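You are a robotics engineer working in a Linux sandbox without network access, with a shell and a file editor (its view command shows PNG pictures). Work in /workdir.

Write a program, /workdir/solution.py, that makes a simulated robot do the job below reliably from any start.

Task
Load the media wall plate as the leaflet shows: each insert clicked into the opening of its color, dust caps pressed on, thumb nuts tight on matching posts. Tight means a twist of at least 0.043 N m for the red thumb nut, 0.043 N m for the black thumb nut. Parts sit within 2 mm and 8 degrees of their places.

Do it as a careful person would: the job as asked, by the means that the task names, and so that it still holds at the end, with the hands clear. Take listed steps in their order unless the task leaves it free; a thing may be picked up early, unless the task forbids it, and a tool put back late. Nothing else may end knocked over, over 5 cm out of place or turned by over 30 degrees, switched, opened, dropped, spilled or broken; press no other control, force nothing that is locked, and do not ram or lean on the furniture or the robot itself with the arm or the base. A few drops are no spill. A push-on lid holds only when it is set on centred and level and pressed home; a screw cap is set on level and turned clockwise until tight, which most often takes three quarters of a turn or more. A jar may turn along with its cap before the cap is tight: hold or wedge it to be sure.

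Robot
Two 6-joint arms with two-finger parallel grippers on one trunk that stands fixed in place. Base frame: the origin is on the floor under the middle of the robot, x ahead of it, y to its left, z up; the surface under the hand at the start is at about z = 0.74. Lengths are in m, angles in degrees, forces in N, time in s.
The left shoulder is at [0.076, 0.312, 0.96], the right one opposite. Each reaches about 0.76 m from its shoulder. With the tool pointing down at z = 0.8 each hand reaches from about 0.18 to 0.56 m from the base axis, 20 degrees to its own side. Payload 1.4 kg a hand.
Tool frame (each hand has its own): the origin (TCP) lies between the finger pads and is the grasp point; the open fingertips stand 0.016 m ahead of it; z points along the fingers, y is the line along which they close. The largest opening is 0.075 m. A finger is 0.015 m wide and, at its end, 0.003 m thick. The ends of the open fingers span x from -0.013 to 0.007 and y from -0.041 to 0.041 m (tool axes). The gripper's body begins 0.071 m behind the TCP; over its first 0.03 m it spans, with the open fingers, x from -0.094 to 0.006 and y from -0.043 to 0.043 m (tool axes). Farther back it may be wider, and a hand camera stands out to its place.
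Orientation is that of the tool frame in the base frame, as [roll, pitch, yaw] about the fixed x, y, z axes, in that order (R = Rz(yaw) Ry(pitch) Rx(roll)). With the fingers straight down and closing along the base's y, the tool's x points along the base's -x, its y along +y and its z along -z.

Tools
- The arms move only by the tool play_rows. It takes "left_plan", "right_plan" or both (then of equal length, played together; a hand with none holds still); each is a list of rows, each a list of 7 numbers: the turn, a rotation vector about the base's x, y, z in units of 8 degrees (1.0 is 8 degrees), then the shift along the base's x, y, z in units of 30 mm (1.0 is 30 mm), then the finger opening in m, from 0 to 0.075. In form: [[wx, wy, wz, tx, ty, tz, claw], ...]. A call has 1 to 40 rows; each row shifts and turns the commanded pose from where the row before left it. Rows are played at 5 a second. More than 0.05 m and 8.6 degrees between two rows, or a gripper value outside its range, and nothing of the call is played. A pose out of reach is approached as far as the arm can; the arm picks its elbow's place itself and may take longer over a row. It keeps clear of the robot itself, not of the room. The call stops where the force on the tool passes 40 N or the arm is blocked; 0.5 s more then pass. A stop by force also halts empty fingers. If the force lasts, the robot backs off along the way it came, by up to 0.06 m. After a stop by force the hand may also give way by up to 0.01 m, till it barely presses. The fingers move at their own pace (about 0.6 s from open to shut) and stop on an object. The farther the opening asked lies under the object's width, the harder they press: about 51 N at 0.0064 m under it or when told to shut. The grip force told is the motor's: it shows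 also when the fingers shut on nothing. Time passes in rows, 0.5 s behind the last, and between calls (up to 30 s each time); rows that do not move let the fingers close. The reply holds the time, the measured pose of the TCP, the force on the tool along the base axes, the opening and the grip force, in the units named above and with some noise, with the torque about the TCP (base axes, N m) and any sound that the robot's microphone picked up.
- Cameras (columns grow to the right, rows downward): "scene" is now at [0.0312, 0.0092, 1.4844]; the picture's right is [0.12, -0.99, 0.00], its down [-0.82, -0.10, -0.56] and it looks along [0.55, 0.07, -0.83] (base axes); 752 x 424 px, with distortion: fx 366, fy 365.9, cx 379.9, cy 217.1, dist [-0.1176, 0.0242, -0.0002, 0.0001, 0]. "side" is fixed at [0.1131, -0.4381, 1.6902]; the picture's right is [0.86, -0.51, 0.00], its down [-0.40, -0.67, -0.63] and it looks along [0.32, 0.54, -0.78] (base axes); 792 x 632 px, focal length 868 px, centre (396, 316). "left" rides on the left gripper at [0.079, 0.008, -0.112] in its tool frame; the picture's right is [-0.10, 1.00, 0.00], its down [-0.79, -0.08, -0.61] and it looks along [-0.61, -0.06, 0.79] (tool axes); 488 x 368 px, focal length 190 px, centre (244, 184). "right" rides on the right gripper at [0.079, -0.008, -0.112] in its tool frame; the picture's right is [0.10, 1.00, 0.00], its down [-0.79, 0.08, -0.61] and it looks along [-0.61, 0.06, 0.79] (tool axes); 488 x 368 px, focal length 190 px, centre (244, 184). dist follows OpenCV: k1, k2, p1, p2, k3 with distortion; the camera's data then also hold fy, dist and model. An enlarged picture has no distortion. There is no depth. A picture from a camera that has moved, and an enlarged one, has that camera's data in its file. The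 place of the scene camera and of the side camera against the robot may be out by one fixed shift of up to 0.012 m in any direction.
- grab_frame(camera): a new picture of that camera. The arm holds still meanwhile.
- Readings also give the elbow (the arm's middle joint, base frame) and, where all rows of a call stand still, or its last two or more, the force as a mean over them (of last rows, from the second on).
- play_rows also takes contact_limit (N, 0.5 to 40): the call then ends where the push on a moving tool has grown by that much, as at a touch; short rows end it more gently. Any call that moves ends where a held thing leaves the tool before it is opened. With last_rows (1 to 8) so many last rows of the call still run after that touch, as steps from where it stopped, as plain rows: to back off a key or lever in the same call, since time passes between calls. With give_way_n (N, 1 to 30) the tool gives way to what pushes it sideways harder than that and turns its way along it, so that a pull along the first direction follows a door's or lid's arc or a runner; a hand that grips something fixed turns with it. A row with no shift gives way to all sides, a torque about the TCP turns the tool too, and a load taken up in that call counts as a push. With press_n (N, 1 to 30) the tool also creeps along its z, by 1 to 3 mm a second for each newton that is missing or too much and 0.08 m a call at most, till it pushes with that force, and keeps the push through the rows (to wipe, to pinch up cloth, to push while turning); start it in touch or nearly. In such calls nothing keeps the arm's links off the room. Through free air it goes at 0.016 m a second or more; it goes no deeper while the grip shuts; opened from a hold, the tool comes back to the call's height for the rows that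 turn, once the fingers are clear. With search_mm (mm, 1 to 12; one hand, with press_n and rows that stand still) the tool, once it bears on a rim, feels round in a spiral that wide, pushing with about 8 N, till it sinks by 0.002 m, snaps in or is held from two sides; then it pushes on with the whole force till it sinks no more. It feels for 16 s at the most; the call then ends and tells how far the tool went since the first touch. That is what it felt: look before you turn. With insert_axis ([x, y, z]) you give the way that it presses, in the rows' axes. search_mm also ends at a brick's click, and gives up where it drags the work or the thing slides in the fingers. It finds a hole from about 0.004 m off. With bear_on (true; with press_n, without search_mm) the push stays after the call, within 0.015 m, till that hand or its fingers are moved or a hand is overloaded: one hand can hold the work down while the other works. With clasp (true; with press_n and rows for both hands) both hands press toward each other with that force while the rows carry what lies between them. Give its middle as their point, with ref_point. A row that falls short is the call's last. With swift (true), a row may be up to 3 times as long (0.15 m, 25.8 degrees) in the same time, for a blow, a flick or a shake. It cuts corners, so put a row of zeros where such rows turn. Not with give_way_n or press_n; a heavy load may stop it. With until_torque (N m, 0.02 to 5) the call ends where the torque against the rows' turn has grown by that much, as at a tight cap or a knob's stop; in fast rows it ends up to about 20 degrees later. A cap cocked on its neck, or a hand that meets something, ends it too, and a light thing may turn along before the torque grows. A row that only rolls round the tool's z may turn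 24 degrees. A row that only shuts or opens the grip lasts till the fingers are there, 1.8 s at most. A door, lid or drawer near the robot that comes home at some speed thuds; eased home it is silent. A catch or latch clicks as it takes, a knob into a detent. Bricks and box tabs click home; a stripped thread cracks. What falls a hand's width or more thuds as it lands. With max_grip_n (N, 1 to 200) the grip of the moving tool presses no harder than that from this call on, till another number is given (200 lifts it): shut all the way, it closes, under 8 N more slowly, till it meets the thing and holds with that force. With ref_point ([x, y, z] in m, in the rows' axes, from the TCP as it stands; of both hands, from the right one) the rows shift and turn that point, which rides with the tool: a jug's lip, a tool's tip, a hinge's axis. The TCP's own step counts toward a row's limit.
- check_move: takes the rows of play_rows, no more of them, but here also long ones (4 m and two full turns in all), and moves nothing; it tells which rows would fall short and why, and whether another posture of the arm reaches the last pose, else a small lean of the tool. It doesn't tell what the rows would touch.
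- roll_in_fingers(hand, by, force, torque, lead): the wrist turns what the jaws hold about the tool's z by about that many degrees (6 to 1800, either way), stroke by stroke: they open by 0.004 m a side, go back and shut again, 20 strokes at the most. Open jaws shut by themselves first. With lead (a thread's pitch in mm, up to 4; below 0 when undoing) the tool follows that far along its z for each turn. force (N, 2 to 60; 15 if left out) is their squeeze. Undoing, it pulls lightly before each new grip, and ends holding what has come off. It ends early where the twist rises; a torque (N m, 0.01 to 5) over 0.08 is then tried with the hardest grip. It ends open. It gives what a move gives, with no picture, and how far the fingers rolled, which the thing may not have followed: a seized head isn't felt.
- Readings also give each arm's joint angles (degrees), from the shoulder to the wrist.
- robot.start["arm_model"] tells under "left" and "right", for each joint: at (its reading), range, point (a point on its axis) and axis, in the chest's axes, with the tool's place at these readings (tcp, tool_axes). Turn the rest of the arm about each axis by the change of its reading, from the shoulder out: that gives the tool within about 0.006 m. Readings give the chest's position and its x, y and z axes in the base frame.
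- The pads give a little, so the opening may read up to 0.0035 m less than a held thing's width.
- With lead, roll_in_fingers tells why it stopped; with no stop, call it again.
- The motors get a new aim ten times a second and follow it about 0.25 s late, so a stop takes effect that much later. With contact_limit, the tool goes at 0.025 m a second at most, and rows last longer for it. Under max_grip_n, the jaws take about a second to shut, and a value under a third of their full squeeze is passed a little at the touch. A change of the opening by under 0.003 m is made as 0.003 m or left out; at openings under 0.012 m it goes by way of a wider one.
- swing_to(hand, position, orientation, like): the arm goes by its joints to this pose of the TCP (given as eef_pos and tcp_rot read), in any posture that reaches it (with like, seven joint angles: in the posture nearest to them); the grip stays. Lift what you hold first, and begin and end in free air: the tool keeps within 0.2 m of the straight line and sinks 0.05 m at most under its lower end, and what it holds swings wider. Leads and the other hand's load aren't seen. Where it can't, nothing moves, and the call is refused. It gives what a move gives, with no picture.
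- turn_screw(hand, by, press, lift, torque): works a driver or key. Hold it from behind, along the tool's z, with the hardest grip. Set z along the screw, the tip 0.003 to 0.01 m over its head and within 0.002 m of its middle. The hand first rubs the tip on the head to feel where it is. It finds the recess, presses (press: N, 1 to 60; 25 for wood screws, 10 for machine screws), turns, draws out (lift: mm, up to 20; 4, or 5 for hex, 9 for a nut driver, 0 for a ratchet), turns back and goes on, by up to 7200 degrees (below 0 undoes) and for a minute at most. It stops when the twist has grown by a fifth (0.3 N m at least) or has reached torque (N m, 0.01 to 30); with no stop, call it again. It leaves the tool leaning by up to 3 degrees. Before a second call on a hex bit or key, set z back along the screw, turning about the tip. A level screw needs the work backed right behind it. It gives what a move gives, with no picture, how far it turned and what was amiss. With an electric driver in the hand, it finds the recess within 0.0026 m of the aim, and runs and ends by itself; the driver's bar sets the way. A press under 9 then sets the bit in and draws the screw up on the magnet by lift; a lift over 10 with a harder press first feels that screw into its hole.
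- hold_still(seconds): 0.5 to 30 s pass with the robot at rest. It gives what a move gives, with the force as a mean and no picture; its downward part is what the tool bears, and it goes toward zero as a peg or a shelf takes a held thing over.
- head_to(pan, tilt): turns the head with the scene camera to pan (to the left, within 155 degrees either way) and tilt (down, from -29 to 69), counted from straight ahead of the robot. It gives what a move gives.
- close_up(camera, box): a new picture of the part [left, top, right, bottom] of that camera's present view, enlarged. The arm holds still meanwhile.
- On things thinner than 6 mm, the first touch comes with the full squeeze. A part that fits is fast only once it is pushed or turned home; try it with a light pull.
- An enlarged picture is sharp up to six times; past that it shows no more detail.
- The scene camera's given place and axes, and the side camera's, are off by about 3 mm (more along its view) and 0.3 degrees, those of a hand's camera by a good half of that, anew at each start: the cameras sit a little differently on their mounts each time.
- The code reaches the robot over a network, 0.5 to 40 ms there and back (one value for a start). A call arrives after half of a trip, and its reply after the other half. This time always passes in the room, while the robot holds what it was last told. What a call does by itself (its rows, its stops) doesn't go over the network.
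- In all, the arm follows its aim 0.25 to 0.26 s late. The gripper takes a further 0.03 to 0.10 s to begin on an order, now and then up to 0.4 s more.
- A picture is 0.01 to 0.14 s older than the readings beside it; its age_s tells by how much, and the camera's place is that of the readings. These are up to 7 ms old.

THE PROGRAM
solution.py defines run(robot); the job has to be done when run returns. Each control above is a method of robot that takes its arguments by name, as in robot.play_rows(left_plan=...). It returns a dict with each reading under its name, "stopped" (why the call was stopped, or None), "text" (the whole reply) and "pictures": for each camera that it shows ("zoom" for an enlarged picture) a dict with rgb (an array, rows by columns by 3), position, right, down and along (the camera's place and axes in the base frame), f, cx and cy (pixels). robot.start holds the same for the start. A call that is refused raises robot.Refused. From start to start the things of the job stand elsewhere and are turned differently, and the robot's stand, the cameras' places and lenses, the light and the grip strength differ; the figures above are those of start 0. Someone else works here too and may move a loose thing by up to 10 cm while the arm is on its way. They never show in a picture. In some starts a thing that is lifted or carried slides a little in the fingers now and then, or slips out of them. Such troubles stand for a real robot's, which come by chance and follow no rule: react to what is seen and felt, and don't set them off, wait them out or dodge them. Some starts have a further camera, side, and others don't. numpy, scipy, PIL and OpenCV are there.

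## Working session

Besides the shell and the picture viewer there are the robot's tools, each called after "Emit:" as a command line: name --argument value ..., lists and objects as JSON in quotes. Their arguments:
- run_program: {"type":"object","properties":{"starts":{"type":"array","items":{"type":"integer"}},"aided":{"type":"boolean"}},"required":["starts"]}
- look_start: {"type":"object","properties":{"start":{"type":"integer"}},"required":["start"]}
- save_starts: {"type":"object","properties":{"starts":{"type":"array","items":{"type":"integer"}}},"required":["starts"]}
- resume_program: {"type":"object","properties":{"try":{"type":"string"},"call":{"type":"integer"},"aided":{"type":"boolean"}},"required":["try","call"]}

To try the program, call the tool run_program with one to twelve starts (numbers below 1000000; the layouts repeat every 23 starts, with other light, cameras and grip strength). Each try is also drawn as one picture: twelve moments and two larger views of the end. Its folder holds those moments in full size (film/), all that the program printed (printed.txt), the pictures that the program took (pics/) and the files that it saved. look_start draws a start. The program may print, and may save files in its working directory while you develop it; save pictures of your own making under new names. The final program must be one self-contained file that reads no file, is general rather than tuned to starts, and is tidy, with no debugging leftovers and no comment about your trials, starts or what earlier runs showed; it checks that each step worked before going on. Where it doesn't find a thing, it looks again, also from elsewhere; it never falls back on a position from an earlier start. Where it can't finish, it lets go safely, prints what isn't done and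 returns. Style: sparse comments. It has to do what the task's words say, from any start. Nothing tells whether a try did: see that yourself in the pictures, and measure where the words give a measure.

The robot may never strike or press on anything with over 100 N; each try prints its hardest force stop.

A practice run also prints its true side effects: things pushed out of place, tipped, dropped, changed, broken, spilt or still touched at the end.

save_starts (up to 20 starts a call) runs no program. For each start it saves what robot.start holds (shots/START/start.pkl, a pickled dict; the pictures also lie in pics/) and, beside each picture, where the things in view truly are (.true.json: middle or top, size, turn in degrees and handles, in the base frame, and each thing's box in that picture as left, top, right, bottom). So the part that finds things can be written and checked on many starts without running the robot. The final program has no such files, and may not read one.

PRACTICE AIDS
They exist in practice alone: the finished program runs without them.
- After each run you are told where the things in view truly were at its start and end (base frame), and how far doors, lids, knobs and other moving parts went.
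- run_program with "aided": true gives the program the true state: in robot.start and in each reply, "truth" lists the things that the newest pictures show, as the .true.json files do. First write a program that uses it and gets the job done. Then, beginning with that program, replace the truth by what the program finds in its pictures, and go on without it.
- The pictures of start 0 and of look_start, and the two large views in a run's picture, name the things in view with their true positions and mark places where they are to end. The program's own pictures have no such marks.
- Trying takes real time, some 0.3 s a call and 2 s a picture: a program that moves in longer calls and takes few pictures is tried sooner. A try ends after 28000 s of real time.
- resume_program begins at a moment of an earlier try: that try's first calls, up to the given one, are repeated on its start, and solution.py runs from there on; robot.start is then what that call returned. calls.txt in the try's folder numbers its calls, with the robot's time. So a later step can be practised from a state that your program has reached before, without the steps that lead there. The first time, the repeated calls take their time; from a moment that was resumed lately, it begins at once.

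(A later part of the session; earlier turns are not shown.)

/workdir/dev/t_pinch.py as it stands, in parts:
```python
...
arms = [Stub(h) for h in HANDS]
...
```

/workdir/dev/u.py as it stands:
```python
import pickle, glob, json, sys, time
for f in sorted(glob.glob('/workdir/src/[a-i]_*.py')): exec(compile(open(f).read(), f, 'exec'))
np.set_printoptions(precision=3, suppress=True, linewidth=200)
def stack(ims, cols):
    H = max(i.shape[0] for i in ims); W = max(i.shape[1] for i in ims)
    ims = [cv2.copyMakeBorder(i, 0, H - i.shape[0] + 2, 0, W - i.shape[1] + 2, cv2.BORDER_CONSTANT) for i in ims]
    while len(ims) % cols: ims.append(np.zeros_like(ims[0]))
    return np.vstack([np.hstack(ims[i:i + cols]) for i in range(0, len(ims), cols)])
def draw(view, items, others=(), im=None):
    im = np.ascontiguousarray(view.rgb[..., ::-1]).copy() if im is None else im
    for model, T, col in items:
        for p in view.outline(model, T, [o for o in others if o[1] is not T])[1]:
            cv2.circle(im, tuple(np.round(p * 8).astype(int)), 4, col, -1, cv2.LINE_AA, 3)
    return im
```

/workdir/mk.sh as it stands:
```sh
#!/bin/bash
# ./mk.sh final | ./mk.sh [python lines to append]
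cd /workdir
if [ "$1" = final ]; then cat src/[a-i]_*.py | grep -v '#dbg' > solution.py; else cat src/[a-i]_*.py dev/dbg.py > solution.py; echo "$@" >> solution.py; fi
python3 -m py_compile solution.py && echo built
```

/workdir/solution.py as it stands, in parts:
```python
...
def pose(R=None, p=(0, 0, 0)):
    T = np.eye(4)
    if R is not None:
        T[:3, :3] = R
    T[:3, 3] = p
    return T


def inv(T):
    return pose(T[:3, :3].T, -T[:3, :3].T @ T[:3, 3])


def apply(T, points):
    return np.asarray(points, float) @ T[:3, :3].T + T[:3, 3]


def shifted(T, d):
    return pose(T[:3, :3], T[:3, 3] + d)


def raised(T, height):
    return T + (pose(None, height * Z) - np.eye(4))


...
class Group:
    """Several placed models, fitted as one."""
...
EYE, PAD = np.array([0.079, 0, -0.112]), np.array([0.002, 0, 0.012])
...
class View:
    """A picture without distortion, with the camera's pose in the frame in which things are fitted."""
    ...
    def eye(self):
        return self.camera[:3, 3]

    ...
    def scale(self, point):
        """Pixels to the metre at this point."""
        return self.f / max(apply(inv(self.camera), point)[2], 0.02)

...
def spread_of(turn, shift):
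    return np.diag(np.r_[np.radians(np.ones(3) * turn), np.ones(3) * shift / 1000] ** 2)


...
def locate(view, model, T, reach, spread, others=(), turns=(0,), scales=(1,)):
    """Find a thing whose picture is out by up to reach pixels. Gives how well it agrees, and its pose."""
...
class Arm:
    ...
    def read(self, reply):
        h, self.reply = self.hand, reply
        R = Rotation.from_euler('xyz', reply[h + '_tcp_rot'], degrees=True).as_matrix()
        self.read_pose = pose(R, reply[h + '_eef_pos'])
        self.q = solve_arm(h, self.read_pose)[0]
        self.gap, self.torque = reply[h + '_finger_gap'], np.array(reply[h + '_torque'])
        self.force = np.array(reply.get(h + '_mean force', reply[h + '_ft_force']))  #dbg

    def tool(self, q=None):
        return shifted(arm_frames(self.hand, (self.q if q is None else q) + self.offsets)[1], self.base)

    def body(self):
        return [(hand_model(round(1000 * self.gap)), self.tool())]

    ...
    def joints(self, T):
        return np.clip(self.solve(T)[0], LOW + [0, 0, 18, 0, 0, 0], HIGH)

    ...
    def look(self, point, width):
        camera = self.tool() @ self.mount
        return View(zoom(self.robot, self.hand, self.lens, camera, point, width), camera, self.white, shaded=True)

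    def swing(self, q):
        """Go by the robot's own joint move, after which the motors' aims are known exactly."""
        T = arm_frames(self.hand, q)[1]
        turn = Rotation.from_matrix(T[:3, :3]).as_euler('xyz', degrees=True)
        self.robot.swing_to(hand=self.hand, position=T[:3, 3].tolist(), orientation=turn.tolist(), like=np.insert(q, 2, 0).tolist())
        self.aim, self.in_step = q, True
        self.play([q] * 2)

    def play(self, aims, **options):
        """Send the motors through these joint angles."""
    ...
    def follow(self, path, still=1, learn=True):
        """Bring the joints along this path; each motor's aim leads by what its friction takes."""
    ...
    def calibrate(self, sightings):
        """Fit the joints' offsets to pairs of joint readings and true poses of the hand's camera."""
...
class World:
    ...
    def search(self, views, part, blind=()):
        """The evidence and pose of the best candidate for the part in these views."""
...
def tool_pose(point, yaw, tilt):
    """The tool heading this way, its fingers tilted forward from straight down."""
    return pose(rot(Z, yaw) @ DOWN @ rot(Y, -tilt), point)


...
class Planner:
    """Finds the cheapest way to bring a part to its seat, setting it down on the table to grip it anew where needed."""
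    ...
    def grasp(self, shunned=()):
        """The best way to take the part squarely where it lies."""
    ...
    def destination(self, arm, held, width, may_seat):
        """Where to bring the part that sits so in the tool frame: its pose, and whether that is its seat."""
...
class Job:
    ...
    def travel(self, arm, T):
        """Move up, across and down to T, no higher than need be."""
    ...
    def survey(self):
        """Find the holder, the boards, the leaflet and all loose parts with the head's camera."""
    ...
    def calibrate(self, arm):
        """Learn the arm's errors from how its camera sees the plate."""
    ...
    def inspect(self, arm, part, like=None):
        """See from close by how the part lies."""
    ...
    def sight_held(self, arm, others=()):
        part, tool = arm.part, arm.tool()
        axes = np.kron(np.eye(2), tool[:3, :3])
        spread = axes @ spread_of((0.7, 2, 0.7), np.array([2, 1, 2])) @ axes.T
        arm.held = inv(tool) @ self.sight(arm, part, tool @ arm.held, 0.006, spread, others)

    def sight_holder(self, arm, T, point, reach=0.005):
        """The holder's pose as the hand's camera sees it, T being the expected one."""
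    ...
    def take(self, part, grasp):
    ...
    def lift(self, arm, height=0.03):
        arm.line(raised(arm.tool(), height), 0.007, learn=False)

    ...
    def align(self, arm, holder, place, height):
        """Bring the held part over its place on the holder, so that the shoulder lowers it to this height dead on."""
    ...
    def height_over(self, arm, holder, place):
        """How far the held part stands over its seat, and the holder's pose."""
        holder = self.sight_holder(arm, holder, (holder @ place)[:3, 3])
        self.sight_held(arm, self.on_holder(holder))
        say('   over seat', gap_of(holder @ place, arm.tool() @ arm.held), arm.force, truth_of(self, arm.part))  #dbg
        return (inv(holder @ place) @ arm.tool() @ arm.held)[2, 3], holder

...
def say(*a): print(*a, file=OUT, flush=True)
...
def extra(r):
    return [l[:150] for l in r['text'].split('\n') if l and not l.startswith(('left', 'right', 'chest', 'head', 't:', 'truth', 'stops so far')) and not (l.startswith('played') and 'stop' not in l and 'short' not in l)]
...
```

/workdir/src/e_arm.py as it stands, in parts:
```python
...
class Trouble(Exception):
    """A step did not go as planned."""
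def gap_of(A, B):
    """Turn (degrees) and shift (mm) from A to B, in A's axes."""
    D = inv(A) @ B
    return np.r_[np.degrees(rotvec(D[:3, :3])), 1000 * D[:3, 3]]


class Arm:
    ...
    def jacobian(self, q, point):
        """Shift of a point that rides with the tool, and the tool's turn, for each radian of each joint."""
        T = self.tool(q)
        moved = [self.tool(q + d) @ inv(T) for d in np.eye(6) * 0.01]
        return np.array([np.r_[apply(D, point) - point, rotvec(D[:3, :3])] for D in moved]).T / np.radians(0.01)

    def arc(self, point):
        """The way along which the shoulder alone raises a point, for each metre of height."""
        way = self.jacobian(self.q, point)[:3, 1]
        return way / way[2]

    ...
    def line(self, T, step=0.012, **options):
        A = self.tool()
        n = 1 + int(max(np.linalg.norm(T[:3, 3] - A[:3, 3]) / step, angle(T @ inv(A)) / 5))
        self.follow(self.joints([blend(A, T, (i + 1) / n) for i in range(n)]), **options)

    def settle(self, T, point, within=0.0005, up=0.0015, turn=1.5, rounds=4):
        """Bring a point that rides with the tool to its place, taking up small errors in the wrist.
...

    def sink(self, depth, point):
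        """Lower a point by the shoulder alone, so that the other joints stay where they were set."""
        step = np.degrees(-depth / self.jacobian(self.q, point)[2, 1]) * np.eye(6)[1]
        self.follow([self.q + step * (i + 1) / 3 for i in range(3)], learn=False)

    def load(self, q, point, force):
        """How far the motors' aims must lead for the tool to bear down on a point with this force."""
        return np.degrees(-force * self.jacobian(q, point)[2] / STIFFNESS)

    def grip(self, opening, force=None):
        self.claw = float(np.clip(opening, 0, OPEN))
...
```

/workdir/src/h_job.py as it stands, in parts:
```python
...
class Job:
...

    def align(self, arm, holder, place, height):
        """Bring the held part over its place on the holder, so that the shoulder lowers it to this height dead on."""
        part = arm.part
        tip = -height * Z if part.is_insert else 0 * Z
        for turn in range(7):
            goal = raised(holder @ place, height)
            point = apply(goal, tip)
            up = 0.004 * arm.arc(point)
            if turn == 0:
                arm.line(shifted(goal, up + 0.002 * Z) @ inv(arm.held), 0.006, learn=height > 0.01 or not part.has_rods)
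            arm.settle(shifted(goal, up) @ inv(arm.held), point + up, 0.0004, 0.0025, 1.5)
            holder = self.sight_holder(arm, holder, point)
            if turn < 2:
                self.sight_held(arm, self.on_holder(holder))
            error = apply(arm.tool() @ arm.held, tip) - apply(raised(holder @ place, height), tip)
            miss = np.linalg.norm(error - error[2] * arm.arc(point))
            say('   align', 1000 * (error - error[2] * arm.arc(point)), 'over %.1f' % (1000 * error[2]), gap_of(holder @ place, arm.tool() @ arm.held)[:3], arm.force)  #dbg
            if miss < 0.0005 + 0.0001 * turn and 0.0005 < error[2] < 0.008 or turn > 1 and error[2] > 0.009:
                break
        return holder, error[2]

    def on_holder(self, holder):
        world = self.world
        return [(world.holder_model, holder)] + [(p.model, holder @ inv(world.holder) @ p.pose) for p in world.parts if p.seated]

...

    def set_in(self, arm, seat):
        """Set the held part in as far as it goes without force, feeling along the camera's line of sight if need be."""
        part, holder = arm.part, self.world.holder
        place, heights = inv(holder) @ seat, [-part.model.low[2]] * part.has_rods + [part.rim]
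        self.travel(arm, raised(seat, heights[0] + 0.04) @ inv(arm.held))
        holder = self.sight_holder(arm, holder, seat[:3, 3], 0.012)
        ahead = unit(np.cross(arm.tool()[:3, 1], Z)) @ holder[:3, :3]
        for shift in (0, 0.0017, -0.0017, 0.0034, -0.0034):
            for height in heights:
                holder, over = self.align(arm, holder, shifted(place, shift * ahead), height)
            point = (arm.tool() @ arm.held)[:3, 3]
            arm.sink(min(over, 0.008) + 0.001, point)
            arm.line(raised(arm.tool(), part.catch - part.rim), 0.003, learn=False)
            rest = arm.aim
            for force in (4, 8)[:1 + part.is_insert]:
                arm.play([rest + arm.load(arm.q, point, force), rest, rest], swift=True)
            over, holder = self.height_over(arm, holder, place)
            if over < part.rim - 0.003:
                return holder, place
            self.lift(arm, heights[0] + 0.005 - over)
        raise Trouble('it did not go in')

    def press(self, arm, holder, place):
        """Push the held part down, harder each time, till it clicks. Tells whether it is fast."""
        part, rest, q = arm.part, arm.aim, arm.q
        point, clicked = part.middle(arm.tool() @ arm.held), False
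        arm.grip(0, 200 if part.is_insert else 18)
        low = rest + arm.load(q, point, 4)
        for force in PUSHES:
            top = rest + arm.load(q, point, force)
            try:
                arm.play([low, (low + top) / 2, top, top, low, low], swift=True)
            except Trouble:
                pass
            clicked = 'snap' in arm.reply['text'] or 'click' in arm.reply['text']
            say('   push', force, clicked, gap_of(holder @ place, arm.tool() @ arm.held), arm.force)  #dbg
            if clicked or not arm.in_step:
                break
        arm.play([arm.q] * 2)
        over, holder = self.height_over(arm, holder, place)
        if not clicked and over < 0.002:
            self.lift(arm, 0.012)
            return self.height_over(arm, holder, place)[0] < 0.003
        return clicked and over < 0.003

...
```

View /tmp/m.png

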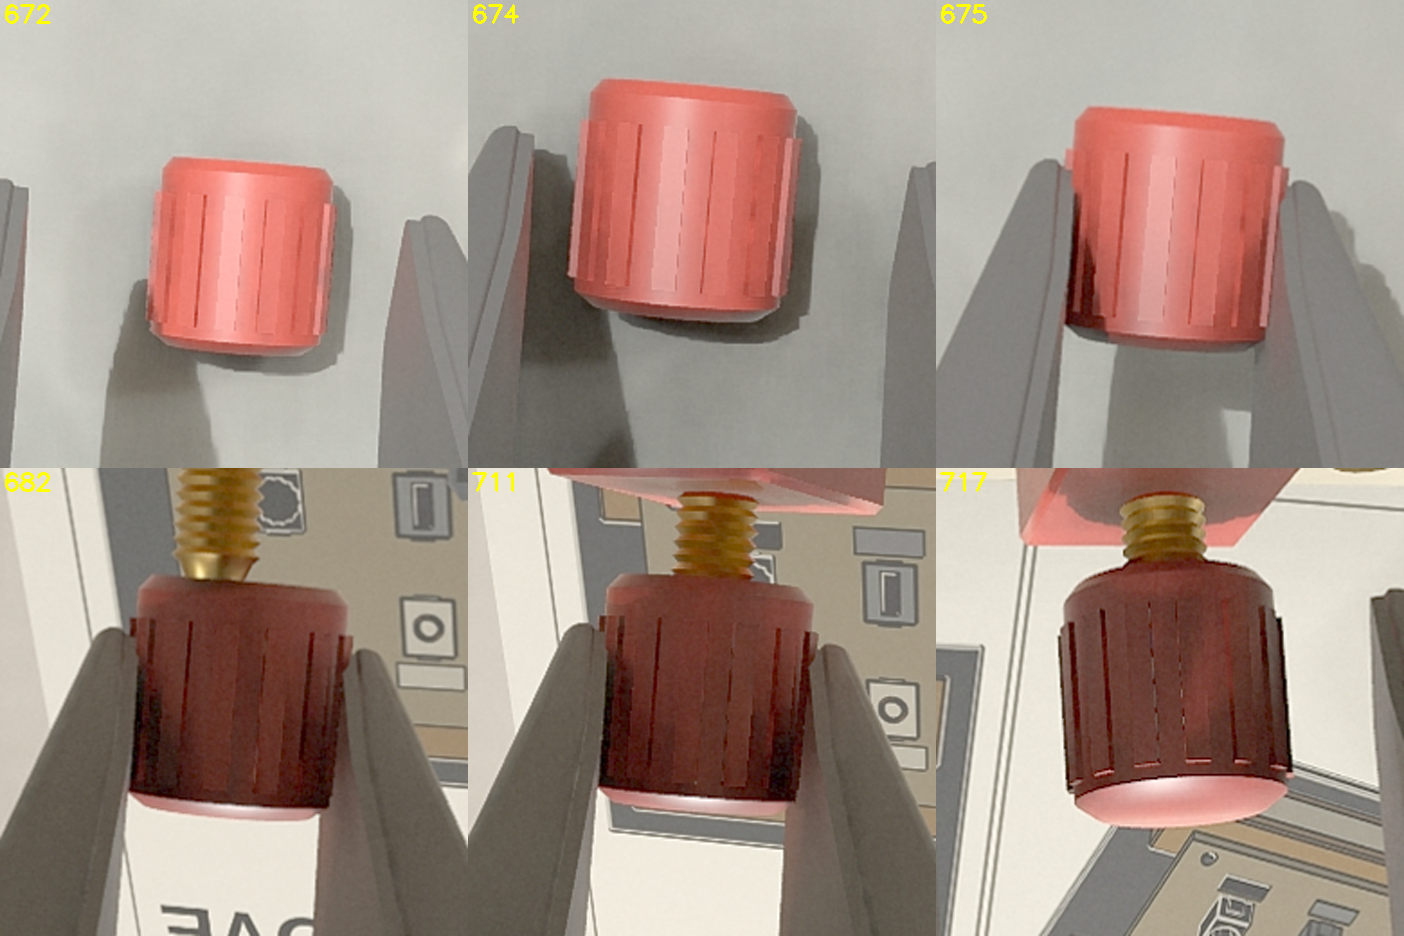

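```bash
cd /workdir && cat > dev/e12.py <<'EOF'

def true_point(job, arm, point):
    view = arm.look(point - 0.01 * Z, 0.19); origin = pose(None, point)
    group = Group([(job.world.holder_model, job.world.holder)], origin)
    others = arm.body() + ([(arm.part.model, arm.tool() @ arm.held)] if arm.part else [])
    score, seen = locate(view, group, origin, 0.008 * view.scale(point), spread_of(0.7, 3), others)
    return apply(origin @ inv(seen) @ arm.tool(), PAD)

def run(robot):
    np.set_printoptions(precision=2)
    try:
        job = Job(robot); job.survey(); arm = job.arms[0]; job.calibrate(arm); w = job.world
        yaw0 = np.degrees(np.arctan2(w.holder[1, 0], w.holder[0, 0])) + 90
        seat = w.seat(w.parts[1])[:3, 3]
        for yaw, tilt in ((0, 25), (0, 60), (-90, -40)):
            P = seat + 0.045 * Z
            T = tool_pose(P, yaw0 + yaw, tilt) @ pose(None, -PAD)
            arm.claw = 0.017; job.travel(arm, raised(T, 0.02))
            say('pose', yaw, tilt, arm.joints(T), 'rate/10mm', arm.joints(raised(T, -0.01)) - arm.joints(T)); say('lag', arm.lag.ravel())
            for rep in range(3):
                arm.follow(arm.joints([raised(T, 0.01)]), learn=False)
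                arm.follow(arm.joints([raised(T, h) for h in (0.007, 0.004, 0.002, 0)]), learn=False)
                lead = arm.aim - arm.joints(T)
                say('rep', rep, 'dq', arm.q - arm.joints(T), 'true', 1000 * (true_point(job, arm, seat) - P), 'lead', lead)
                if rep == 0: continue
                for d in ((0.002, 0.004, 0.006, 0.009, 0.012, 0.02) if rep == 1 else (0.012,)):
                    qs = arm.joints([raised(T, -d)] if rep == 1 else [raised(T, -h) for h in (0.003, 0.006, 0.009, 0.012)])
                    arm.play([q + lead for q in qs] + [qs[-1] + lead])
                    say('   d %2d' % (1000 * d), 'dq', arm.q - qs[-1], 'true', 1000 * (true_point(job, arm, seat) - P + d * Z))
        part = w.parts[1]
        planner = Planner(w, job.arms, part); grasp = planner.grasp()
        job.inspect(arm, part, part.pose @ grasp.tool); grasp = planner.grasp(); job.take(part, grasp); job.lift(arm); job.sight_held(arm)
        S, _ = planner.destination(arm, arm.held, arm.gap, True); holder = w.holder; place = inv(holder) @ S
        job.travel(arm, raised(S, 0.04) @ inv(arm.held)); holder = job.sight_holder(arm, holder, S[:3, 3], 0.012)
        for off in ((0, 0, 0), (0.003, 0, 0), (0, -0.003, 0), (0, 0.003, 0)):
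            holder, over = job.align(arm, holder, shifted(place, off), part.rim)
            r = robot.play_rows(left_plan=[[0, 0, 0, 0, 0, 0, 0.0]] * 3, press_n=8, search_mm=5, insert_axis=[0, 0, -1])
            arm.read(r); say('search', off, r['t'], extra(r)); arm.aim, arm.in_step = arm.q, False
            over, holder = job.height_over(arm, holder, place)
            robot.play_rows(left_plan=[[0, 0, 0, 0, 0, 0.4, 0.0]] * 3); arm.read(robot.hold_still(seconds=0.5))
            arm.swing(arm.joints(raised(holder @ place, 0.04) @ inv(arm.held)))
    except Exception: say(traceback.format_exc()); print(traceback.format_exc()[-300:])
EOF
./mk.sh && cat dev/e12.py >> solution.py; ls runs/019_start5/ | grep -v '^v[0-9]'
```

```text
built
calls.txt
film
film.png
out.txt
pics
printed.txt
solution.py
```

Emit:
run_program --starts '[3,6]' --aided true

```text
start 3: the program ran to its end; ended at 82 s after 80 calls; force stops 0; side effects: plate holder is still touched; picture: runs/020_start3/film.png
truly, at the start (base frame, m): wall plate holder middle [0.552, 0.008, 0.76], turned -90.0 degrees; grey video coupler middle [0.572, 0.324, 0.783], turned -83.0 degrees; orange data jack middle [0.578, 0.274, 0.782], turned -83.0 degrees; blue data jack middle [0.585, 0.224, 0.782], turned -83.0 degrees; black speaker post middle [0.541, -0.171, 0.76], turned -73.0 degrees; white coax coupler middle [0.499, -0.111, 0.75], turned 90.0 degrees; red speaker post middle [0.636, -0.143, 0.75], turned 10.0 degrees; dust cap middle [0.469, 0.349, 0.749], turned 75.0 degrees; dust cap middle [0.509, 0.166, 0.749], turned 6.0 degrees; red thumb nut middle [0.523, -0.217, 0.76], turned -134.0 degrees; black thumb nut middle [0.442, -0.214, 0.748], turned 95.0 degrees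; jack parts board middle [0.546, 0.27, 0.758], turned -83.0 degrees; post parts board middle [0.54, -0.21, 0.758], turned -90.0 degrees
truly, at the end (base frame, m): wall plate holder middle [0.552, 0.008, 0.76], turned -90.0 degrees; grey video coupler middle [0.572, 0.324, 0.783], turned -83.0 degrees; orange data jack middle [0.578, 0.274, 0.782], turned -83.0 degrees; blue data jack middle [0.585, 0.224, 0.782], turned -83.0 degrees; black speaker post middle [0.541, -0.171, 0.76], turned -73.0 degrees; white coax coupler middle [0.499, -0.111, 0.75], turned 90.0 degrees; red speaker post middle [0.636, -0.143, 0.75], turned 10.0 degrees; dust cap middle [0.469, 0.349, 0.749], turned 75.0 degrees; dust cap middle [0.509, 0.166, 0.749], turned 6.0 degrees; red thumb nut middle [0.523, -0.217, 0.76], turned -134.0 degrees; black thumb nut middle [0.442, -0.214, 0.748], turned 95.0 degrees; jack parts board middle [0.546, 0.27, 0.758], turned -83.0 degrees; wall plate leaflet middle [0.798, 0.094, 0.873], turned -86.0 degrees; post parts board middle [0.54, -0.21, 0.758], turned -90.0 degrees
ck (most recent call last):
  File "solution.py", line 1808, in run
    arm.claw = 0.017; job.travel(arm, raised(T, 0.02))
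                      ~~~~~~~~~~^^^^^^^^^^^^^^^^^^^^^^
  File "solution.py", line 1307, in travel
    raise Trouble('the arm fell short')
<run_path>.Trouble: the arm fell short

start 6: the program ran to its end; ended at 85 s after 80 calls; force stops 0; side effects: plate holder is still touched; picture: runs/020_start6/film.png
truly, at the start (base frame, m): wall plate holder middle [0.545, 0.041, 0.76], turned -90.0 degrees; grey video coupler middle [0.574, 0.317, 0.783], turned -92.0 degrees; orange data jack middle [0.572, 0.267, 0.782], turned -92.0 degrees; blue data jack middle [0.57, 0.217, 0.782], turned -92.0 degrees; black speaker post middle [0.508, -0.214, 0.76], turned 52.0 degrees; white coax coupler middle [0.488, -0.146, 0.76], turned 154.0 degrees; red speaker post middle [0.619, -0.085, 0.748], turned 123.0 degrees; dust cap middle [0.51, 0.328, 0.758], turned -6.0 degrees; dust cap middle [0.531, 0.2, 0.758], turned 66.0 degrees; red thumb nut middle [0.549, -0.122, 0.748], turned 124.0 degrees; black thumb nut middle [0.472, -0.192, 0.748], turned 77.0 degrees; jack parts board middle [0.54, 0.268, 0.758], turned -92.0 degrees
truly, at the end (base frame, m): wall plate holder middle [0.545, 0.041, 0.76], turned -90.0 degrees; grey video coupler middle [0.574, 0.317, 0.783], turned -92.0 degrees; orange data jack middle [0.572, 0.267, 0.782], turned -92.0 degrees; blue data jack middle [0.57, 0.217, 0.782], turned -92.0 degrees; black speaker post middle [0.508, -0.214, 0.76], turned 52.0 degrees; white coax coupler middle [0.488, -0.146, 0.76], turned 154.0 degrees; red speaker post middle [0.619, -0.085, 0.748], turned 123.0 degrees; dust cap middle [0.51, 0.328, 0.758], turned -6.0 degrees; dust cap middle [0.531, 0.2, 0.758], turned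 66.0 degrees; red thumb nut middle [0.549, -0.122, 0.748], turned 124.0 degrees; black thumb nut middle [0.472, -0.192, 0.748], turned 77.0 degrees; jack parts board middle [0.54, 0.268, 0.758], turned -92.0 degrees; wall plate leaflet middle [0.786, 0.14, 0.873], turned -94.0 degrees; post parts board middle [0.54, -0.21, 0.758], turned -90.0 degrees
ck (most recent call last):
  File "solution.py", line 1808, in run
    arm.claw = 0.017; job.travel(arm, raised(T, 0.02))
                      ~~~~~~~~~~^^^^^^^^^^^^^^^^^^^^^^
  File "solution.py", line 1307, in travel
    raise Trouble('the arm fell short')
<run_path>.Trouble: the arm fell short
```

```bash
cd /workdir; for s in 3 6; do sed 's/^\(#[0-9]*\)*//' runs/020_start$s/out.txt | sed -n '/^pose/,/^Traceback/p' | sed 's/  */ /g; s/\[ /[/g; s/ \]/]/g' | cut -c1-150; done
```

```text
pose 0 25 [29.28 49.05 67.19 39.62 99.87 26.38] rate/10mm [0. 0.63 1.2 -1.83 0. 0.]
lag [0.39 1.41 1.03 1.13 0.99 0.91 -0.4 -1.53 -0.77 -1.45 -1.01 -0.89]
rep 0 dq [0.09 -0.03 -0.57 0.47 0.13 0.22] true [0.89 -0.4 2.09] lead [0.39 1.41 1.03 -1.45 0.99 0.91]
rep 1 dq [0.18 -0.04 -0.2 0.25 0.14 -0.03] true [-0.29 -0.24 0.62] lead [0.39 1.41 1.03 -1.45 0.99 -0.89]
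 d 2 dq [0.18 -0.06 -0.21 0.49 0.1 -0.08] true [-0.86 -0.01 0.35]
 d 4 dq [0.2 -0.06 -0.41 0.48 0.15 -0.02] true [0.01 -0.6 1.62]
 d 6 dq [0.19 -0.21 -0.09 0.22 0.19 -0.04] true [-0.02 -0.61 1.54]
 d 9 dq [0.22 -0.14 -0.39 0.32 0.15 -0.05] true [0.86 -1.13 2.37]
 d 12 dq [0.21 -0.23 -0.38 0.39 0.15 -0.05] true [0.74 -1.12 3.07]
 d 20 dq [0.23 -0.09 -0.2 0.29 0.12 -0.08] true [0.04 -0.73 0.86]
rep 2 dq [0.22 0.79 0.16 -0.03 0.13 -0.08] true [-2.57 0.66 -9.02] lead [0.39 1.41 1.03 -1.45 0.99 -0.89]
 d 12 dq [0.21 0.07 0.01 -0.07 0.16 -0.19] true [-0.3 -0.63 -1.48]
pose 0 60 [36.09 34.87 112.94 -24.2 118.83 19.32] rate/10mm [0. 1.56 0.32 -1.89 0. 0.]
lag [0.41 1.41 1.1 1.13 1.02 0.91 -0.4 -1.83 -0.77 -1.69 -1.01 -0.88]
rep 0 dq [0.1 0.08 0.17 -0.09 0.25 0.24] true [1.69 0.89 -0.17] lead [0.41 1.41 1.1 -1.69 1.02 0.91]
rep 1 dq [0.06 -0.15 0.51 -0.75 0.13 0.08] true [2.05 0.33 1.82] lead [0.41 1.41 1.1 -1.69 1.02 0.91]
 d 2 dq [0.07 0.03 0.53 -0.97 0.06 -0.02] true [1.82 0.31 0.71]
 d 4 dq [0.09 -0.02 0.48 -0.86 0.07 0.04] true [1.96 0.1 1.07]
 d 6 dq [0.12 -0.07 0.58 -0.92 0.09 0.05] true [1.49 0.29 1.33]
 d 9 dq [0.15 0.14 0.49 -0.75 0.18 0.07] true [1.13 0.45 -0.75]
 d 12 dq [0.14 0.19 0.46 -0.93 0.1 0.03] true [1.66 -0.07 -0.55]
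 d 20 dq [0.14 0.25 0.45 -0.97 0.1 0.03] true [2.32 0.1 -1.]
rep 2 dq [0.1 -0.14 0.52 -0.51 -0.18 0.05] true [1.05 -0.38 0.84] lead [0.41 1.41 1.1 -1.69 1.02 0.91]
 d 12 dq [0.17 -0.44 0.53 -0.13 0.06 0.17] true [0.57 0.1 2.16]
short [40.32 82.98 20.76 82.11 118.49 -42.79] [40.06 84.83 20. 88. 116.99 -42.87]
Traceback (most recent call last):
pose 0 25 [27.08 44.19 76.68 34.22 101.03 22.56] rate/10mm [0. 0.76 1.05 -1.81 0. 0.]
lag [0.26 1.51 0.79 1.16 0.94 0.82 -0.33 -1.51 -1.03 -1.43 -1.03 -0.88]
rep 0 dq [-0.14 0.02 -0.51 0.33 0.16 -0.01] true [1.8 0.71 1.49] lead [-0.33 1.51 0.79 -1.43 -1.03 -0.88]
rep 1 dq [0.1 0.06 -0.32 -0.04 0.34 0.17] true [2.18 0.31 0.21] lead [0.26 1.51 0.79 -1.43 0.94 0.82]
 d 2 dq [0.08 0. -0.39 0.08 0.33 0.15] true [2.12 0.29 0.77]
 d 4 dq [0.11 -0.01 -0.35 -0.04 0.38 0.16] true [2.35 0.08 0.79]
 d 6 dq [0.11 -0.1 -0.22 0.02 0.34 0.18] true [1.71 0.38 0.8]
 d 9 dq [0.1 0.02 -0.17 -0.03 0.35 0.11] true [1.44 0.46 -0.27]
 d 12 dq [0.1 -0.13 -0.19 0.02 0.34 0.17] true [1.72 0.27 1.06]
 d 20 dq [0.13 0.01 -0.08 -0.02 0.32 0.15] true [0.88 0.65 -0.72]
rep 2 dq [-0.13 0.13 -0.11 0.61 -0.08 -0.13] true [-1.89 1.39 -2.16] lead [-0.33 1.51 0.79 -1.43 -1.03 -0.88]
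 d 12 dq [-0.09 -0.16 -0.02 -0.06 -0.05 -0.08] true [1.07 -0.01 0.49]
pose 0 60 [33.68 32.02 119.61 -29.24 118.64 16.12] rate/10mm [0. 1.72 0.29 -2. 0. 0.]
lag [0.26 1.51 0.89 1.16 0.98 0.82 -0.33 -1.7 -1.03 -1.63 -1.03 -0.82]
rep 0 dq [-0.01 0.38 0.11 -0.53 0.09 -0.04] true [0.32 0.27 -3.06] lead [-0.33 1.51 0.89 -1.63 -1.03 -0.82]
rep 1 dq [0.22 0.27 0.18 -0.17 0.31 0.26] true [-0.71 0.13 -3.42] lead [0.26 1.51 0.89 -1.63 0.98 0.79]
 d 2 dq [0.22 0.21 0.17 0.01 0.31 0.22] true [-1.05 0.32 -3.57]
 d 4 dq [0.24 0.14 0.09 -0.17 0.37 0.22] true [-0.26 -0.35 -2.]
 d 6 dq [0.24 0.25 0.11 -0.18 0.36 0.23] true [-0.52 -0.29 -3.06]
 d 9 dq [0.18 0.1 0.04 0.02 0.29 0.23] true [-0.34 -0.52 -1.88]
 d 12 dq [0.25 0.12 0.11 -0.16 0.38 0.23] true [-0.48 -0.62 -1.76]
 d 20 dq [0.25 0.3 0.1 -0.11 0.35 0.24] true [-1.71 0.14 -3.8]
rep 2 dq [0.25 0.07 -0.03 0.16 0.09 0.05] true [-0.42 -0.53 -1.83] lead [0.26 1.51 0.89 -1.63 -1.03 -0.82]
 d 12 dq [0.23 0.13 -0.07 0.1 -0.01 -0.02] true [-0.2 -1.16 -1.98]
short [39.35 82.71 21.5 83.98 122.56 -45.6] [38.79 84.89 20. 88. 120.01 -45.93]
Traceback (most recent call last):
```

```bash
cd /workdir && python3 - <<'EOF'
import re
p='src/e_arm.py'; s=open(p).read()
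a=s.index("    def sink(self"); b=s.index("    def load(self")
s=s[:a]+'''    def sink(self, depth, point):
        """Lower a point by the shoulder alone, so that the other joints stay where they were set. A light touch ends it."""
        shoulder = np.eye(6)[1]
        goal = self.q[1] - np.degrees(depth / self.jacobian(self.q, point)[2, 1])
        aim = self.aim + shoulder * max(self.q[1] + self.lag[0, 1] - 0.5 - self.aim[1], 0)
        while goal - self.q[1] > 0.08 and aim[1] - self.q[1] < self.lag[0, 1] + 1:
            last, aim = aim, aim + shoulder * np.clip(0.8 * (goal - self.q[1]), 0.15, 0.6)
            self.play([(last + aim) / 2, aim])

'''+s[b:]
open(p,'w').write(s)
p='src/h_job.py'; s=open(p).read()
a=s.index("    def align(self"); b=s.index("    def on_holder(self")
s=s[:a]+'''    def align(self, arm, holder, place, height, within):
        """Bring the held part over its place on the holder, so that the shoulder lowers it to this height dead on."""
        part = arm.part
        tip = -height * Z if part.is_insert else 0 * Z
        for turn in range(7):
            goal = raised(holder @ place, height)
            point = apply(goal, tip)
            up = (0.003 + 2 * within) * arm.arc(point)
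            if turn == 0:
                arm.line(shifted(goal, up + 0.001 * Z) @ inv(arm.held), 0.005, learn=False)
            arm.settle(shifted(goal, up) @ inv(arm.held), point + up, 0.8 * within, 0.002, 1.5)
            holder = self.sight_holder(arm, holder, point)
            if turn < 2:
                self.sight_held(arm, self.on_holder(holder))
            error = apply(arm.tool() @ arm.held, tip) - apply(raised(holder @ place, height), tip)
            miss = np.linalg.norm(error - error[2] * arm.arc(point))
            say('   align', 1000 * (error - error[2] * arm.arc(point)), 'over %.1f' % (1000 * error[2]), gap_of(holder @ place, arm.tool() @ arm.held)[:3], arm.force)  #dbg
            if miss < within * (1 + 0.2 * turn) and abs(error[2] - up[2]) < 0.0035:
                break
        return holder, error[2]

'''+s[b:]
a=s.index("    def set_in(self"); b=s.index("    def press(self")
s=s[:a]+'''    def set_in(self, arm, seat):
        """Set the held part in as far as it goes without force."""
        part, holder = arm.part, self.world.holder
        place, tip = inv(holder) @ seat, max(part.rim, -part.model.low[2])
        self.travel(arm, raised(seat, tip + 0.03) @ inv(arm.held))
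        holder, over = self.sight_holder(arm, holder, seat[:3, 3], 0.012), 1
        for attempt in range(6):
            if part.has_rods and over > tip - 0.004:
                holder, over = self.align(arm, holder, place, tip - 0.002, 0.0012)
                arm.sink(over + 0.004, (arm.tool() @ arm.held)[:3, 3])
                over, holder = self.height_over(arm, holder, place)
            if not part.has_rods or over < tip - 0.002:
                holder, over = self.align(arm, holder, place, part.rim - 0.0005, 0.0005)
                arm.sink(over + 0.0035, (arm.tool() @ arm.held)[:3, 3])
                over, holder = self.height_over(arm, holder, place)
            if over < part.rim - 0.0012:
                arm.line(raised(arm.tool(), part.catch - over), 0.003, learn=False)
                return holder, place
            self.lift(arm, 0.004)
        raise Trouble('it did not go in')

'''+s[b:]
open(p,'w').write(s)
EOF
cat > dev/e13.py <<'EOF'
ONLY = [0, 2, 4]
_set_in = Job.set_in
def set_in(self, arm, seat):
    place = inv(self.world.holder) @ seat
    for rep in range(5):
        say('   REP', rep, round(arm.reply['t']))
        holder, place = _set_in(self, arm, seat)
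        say('   DONE', round(arm.reply['t'])); self.height_over(arm, holder, place)
        self.lift(arm, 0.035)
    if not arm.part.has_rods:
      for off in ((0, 0, 0), (0.003, 0, 0), (0, -0.003, 0), (0, 0.003, 0)):
        holder, over = self.align(arm, holder, shifted(place, off), arm.part.rim, 0.0005)
        r = self.robot.play_rows(**{arm.hand + '_plan': [[0, 0, 0, 0, 0, 0, 0.0]] * 3}, press_n=6, search_mm=5, insert_axis=[0, 0, -1])
        arm.read(r); say('   SEARCH', off, r['t'], extra(r)); arm.aim, arm.in_step = arm.q, False
        over, holder = self.height_over(arm, holder, place)
        self.robot.play_rows(**{arm.hand + '_plan': [[0, 0, 0, 0, 0, 0.4, 0.0]] * 3}); arm.read(self.robot.hold_still(seconds=0.5))
        arm.swing(arm.joints(raised(holder @ place, 0.04) @ inv(arm.held)))
    return _set_in(self, arm, seat)
Job.set_in = set_in
EOF
./mk.sh && cat dev/e13.py >> solution.py
cat > dev/nutfit.py <<'EOF'
exec(open('/workdir/dev/u.py').read())
import re
def load(run, n):
    d = pickle.load(open(f'/workdir/runs/{run}/v{n:03d}.pkl', 'rb')); rgb = cv2.imdecode(d[0], 1)
    return View({'rgb': rgb, 'f': d[1], 'cx': d[2][0] + .5, 'cy': d[2][1] + .5}, d[3], d[4], True), d[5], d[6]
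def entries(runs, part):
    """(run, n, kind, line) of the pictures taken for parts matching the pattern"""
    for d in sorted(glob.glob(f'/workdir/runs/{runs}')):
        name, prev = '', ''; run = d.split('/')[-1]
        for l in open(d + '/out.txt'):
            m = re.match(r'^(#\d+)+', l); pics = [int(x) for x in re.findall(r'#(\d+)', m.group(0))] if m else []
            if m: l = l[m.end():]
            for n in pics:
                kind = glob.glob(f'{d}/v{n:03d}_*.jpg')[0].split('_')[-1][:-4]
                if re.search(part, name): yield run, n, kind, name, (l if kind == 'inspect' else prev).strip(), l.strip()
            m = re.match(r'^((?:\w+ ){2,3})(\d+)$', l)
            if m: name = m.group(1)
            prev = l
EOF
```

```text
built
```

Emit:
run_program --starts '[3,5,6]' --aided true

```text
start 3: the program ran to its end; ended at 2993 s after 3330 calls; force stops 0; side effects: none; picture: runs/021_start3/film.png
truly, at the start (base frame, m): wall plate holder middle [0.552, 0.008, 0.76], turned -90.0 degrees; grey video coupler middle [0.572, 0.324, 0.783], turned -83.0 degrees; orange data jack middle [0.578, 0.274, 0.782], turned -83.0 degrees; blue data jack middle [0.585, 0.224, 0.782], turned -83.0 degrees; black speaker post middle [0.541, -0.171, 0.76], turned -73.0 degrees; white coax coupler middle [0.499, -0.111, 0.75], turned 90.0 degrees; red speaker post middle [0.636, -0.143, 0.75], turned 10.0 degrees; dust cap middle [0.469, 0.349, 0.749], turned 75.0 degrees; dust cap middle [0.509, 0.166, 0.749], turned 6.0 degrees; red thumb nut middle [0.523, -0.217, 0.76], turned -134.0 degrees; black thumb nut middle [0.442, -0.214, 0.748], turned 95.0 degrees; jack parts board middle [0.546, 0.27, 0.758], turned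 -83.0 degrees; post parts board middle [0.54, -0.21, 0.758], turned -90.0 degrees
truly, at the end (base frame, m): wall plate holder middle [0.551, 0.008, 0.76], turned -90.0 degrees; grey video coupler middle [0.572, 0.324, 0.783], turned -83.0 degrees; orange data jack middle [0.578, 0.274, 0.782], turned -83.0 degrees; blue data jack middle [0.573, 0.054, 0.787], turned -89.0 degrees; black speaker post middle [0.541, -0.171, 0.76], turned -73.0 degrees; white coax coupler middle [0.424, 0.123, 0.748], turned -33.0 degrees; red speaker post middle [0.572, -0.038, 0.783], turned -92.0 degrees; dust cap middle [0.469, 0.349, 0.749], turned 75.0 degrees; dust cap middle [0.509, 0.166, 0.749], turned 6.0 degrees; red thumb nut middle [0.523, -0.217, 0.76], turned -134.0 degrees; black thumb nut middle [0.442, -0.214, 0.748], turned 95.0 degrees
not done: ['orange data jack', 'white coax coupler', 'grey video coupler', 'black speaker post', 'dust cap', 'dust cap', 'red thumb nut', 'black thumb nut']

start 5: the program ran to its end; ended at 4842 s after 5379 calls; force stops 0; side effects: none; picture: runs/021_start5/film.png
truly, at the start (base frame, m): wall plate holder middle [0.544, -0.019, 0.76], turned -85.0 degrees; grey video coupler middle [0.58, 0.247, 0.783], turned -102.0 degrees; orange data jack middle [0.569, 0.198, 0.782], turned -102.0 degrees; blue data jack middle [0.559, 0.149, 0.782], turned -102.0 degrees; black speaker post middle [0.526, -0.222, 0.76], turned -75.0 degrees; white coax coupler middle [0.505, -0.164, 0.751], turned 85.0 degrees; red speaker post middle [0.615, -0.275, 0.748], turned 92.0 degrees; dust cap middle [0.604, 0.141, 0.746], turned -144.0 degrees; dust cap middle [0.502, 0.182, 0.758], turned -102.0 degrees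; red thumb nut middle [0.482, -0.214, 0.76], turned 8.0 degrees; black thumb nut middle [0.51, -0.29, 0.76], turned -90.0 degrees; jack parts board middle [0.538, 0.205, 0.758], turned -102.0 degrees; post parts board middle [0.54, -0.26, 0.758], turned -90.0 degrees
truly, at the end (base frame, m): wall plate holder middle [0.536, -0.014, 0.76], turned -80.0 degrees; grey video coupler middle [0.58, 0.247, 0.783], turned -102.0 degrees; orange data jack middle [0.569, 0.198, 0.782], turned -102.0 degrees; blue data jack middle [0.395, 0.008, 0.756], turned -180.0 degrees; black speaker post middle [0.525, -0.222, 0.76], turned -75.0 degrees; white coax coupler middle [0.395, 0.207, 0.75], turned -30.0 degrees; red speaker post middle [0.401, -0.089, 0.748], turned 1.0 degrees; dust cap middle [0.604, 0.141, 0.746], turned -144.0 degrees; dust cap middle [0.502, 0.182, 0.758], turned -102.0 degrees; red thumb nut middle [0.481, -0.215, 0.76], turned 8.0 degrees; black thumb nut middle [0.509, -0.291, 0.76], turned -90.0 degrees
not done: ['blue data jack', 'orange data jack', 'white coax coupler', 'grey video coupler', 'red speaker post', 'black speaker post', 'dust cap', 'dust cap', 'red thumb nut', 'black thumb nut']

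start 6: the program ran to its end; ended at 2737 s after 3026 calls; force stops 0; side effects: none; picture: runs/021_start6/film.png
truly, at the start (base frame, m): wall plate holder middle [0.545, 0.041, 0.76], turned -90.0 degrees; grey video coupler middle [0.574, 0.317, 0.783], turned -92.0 degrees; orange data jack middle [0.572, 0.267, 0.782], turned -92.0 degrees; blue data jack middle [0.57, 0.217, 0.782], turned -92.0 degrees; black speaker post middle [0.508, -0.214, 0.76], turned 52.0 degrees; white coax coupler middle [0.488, -0.146, 0.76], turned 154.0 degrees; red speaker post middle [0.619, -0.085, 0.748], turned 123.0 degrees; dust cap middle [0.51, 0.328, 0.758], turned -6.0 degrees; dust cap middle [0.531, 0.2, 0.758], turned 66.0 degrees; red thumb nut middle [0.549, -0.122, 0.748], turned 124.0 degrees; black thumb nut middle [0.472, -0.192, 0.748], turned 77.0 degrees; jack parts board middle [0.54, 0.268, 0.758], turned -92.0 degrees
truly, at the end (base frame, m): wall plate holder middle [0.545, 0.041, 0.76], turned -90.0 degrees; grey video coupler middle [0.574, 0.317, 0.783], turned -93.0 degrees; orange data jack middle [0.571, 0.267, 0.782], turned -93.0 degrees; blue data jack middle [0.566, 0.087, 0.787], turned -91.0 degrees; black speaker post middle [0.508, -0.214, 0.76], turned 36.0 degrees; white coax coupler middle [0.42, 0.033, 0.75], turned -109.0 degrees; red speaker post middle [0.566, -0.005, 0.783], turned -91.0 degrees; dust cap middle [0.51, 0.328, 0.758], turned -6.0 degrees; dust cap middle [0.53, 0.2, 0.758], turned 66.0 degrees; red thumb nut middle [0.549, -0.122, 0.748], turned 124.0 degrees; black thumb nut middle [0.472, -0.192, 0.748], turned 77.0 degrees
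not done: ['orange data jack', 'white coax coupler', 'grey video coupler', 'black speaker post', 'dust cap', 'dust cap', 'red thumb nut', 'black thumb nut']
```

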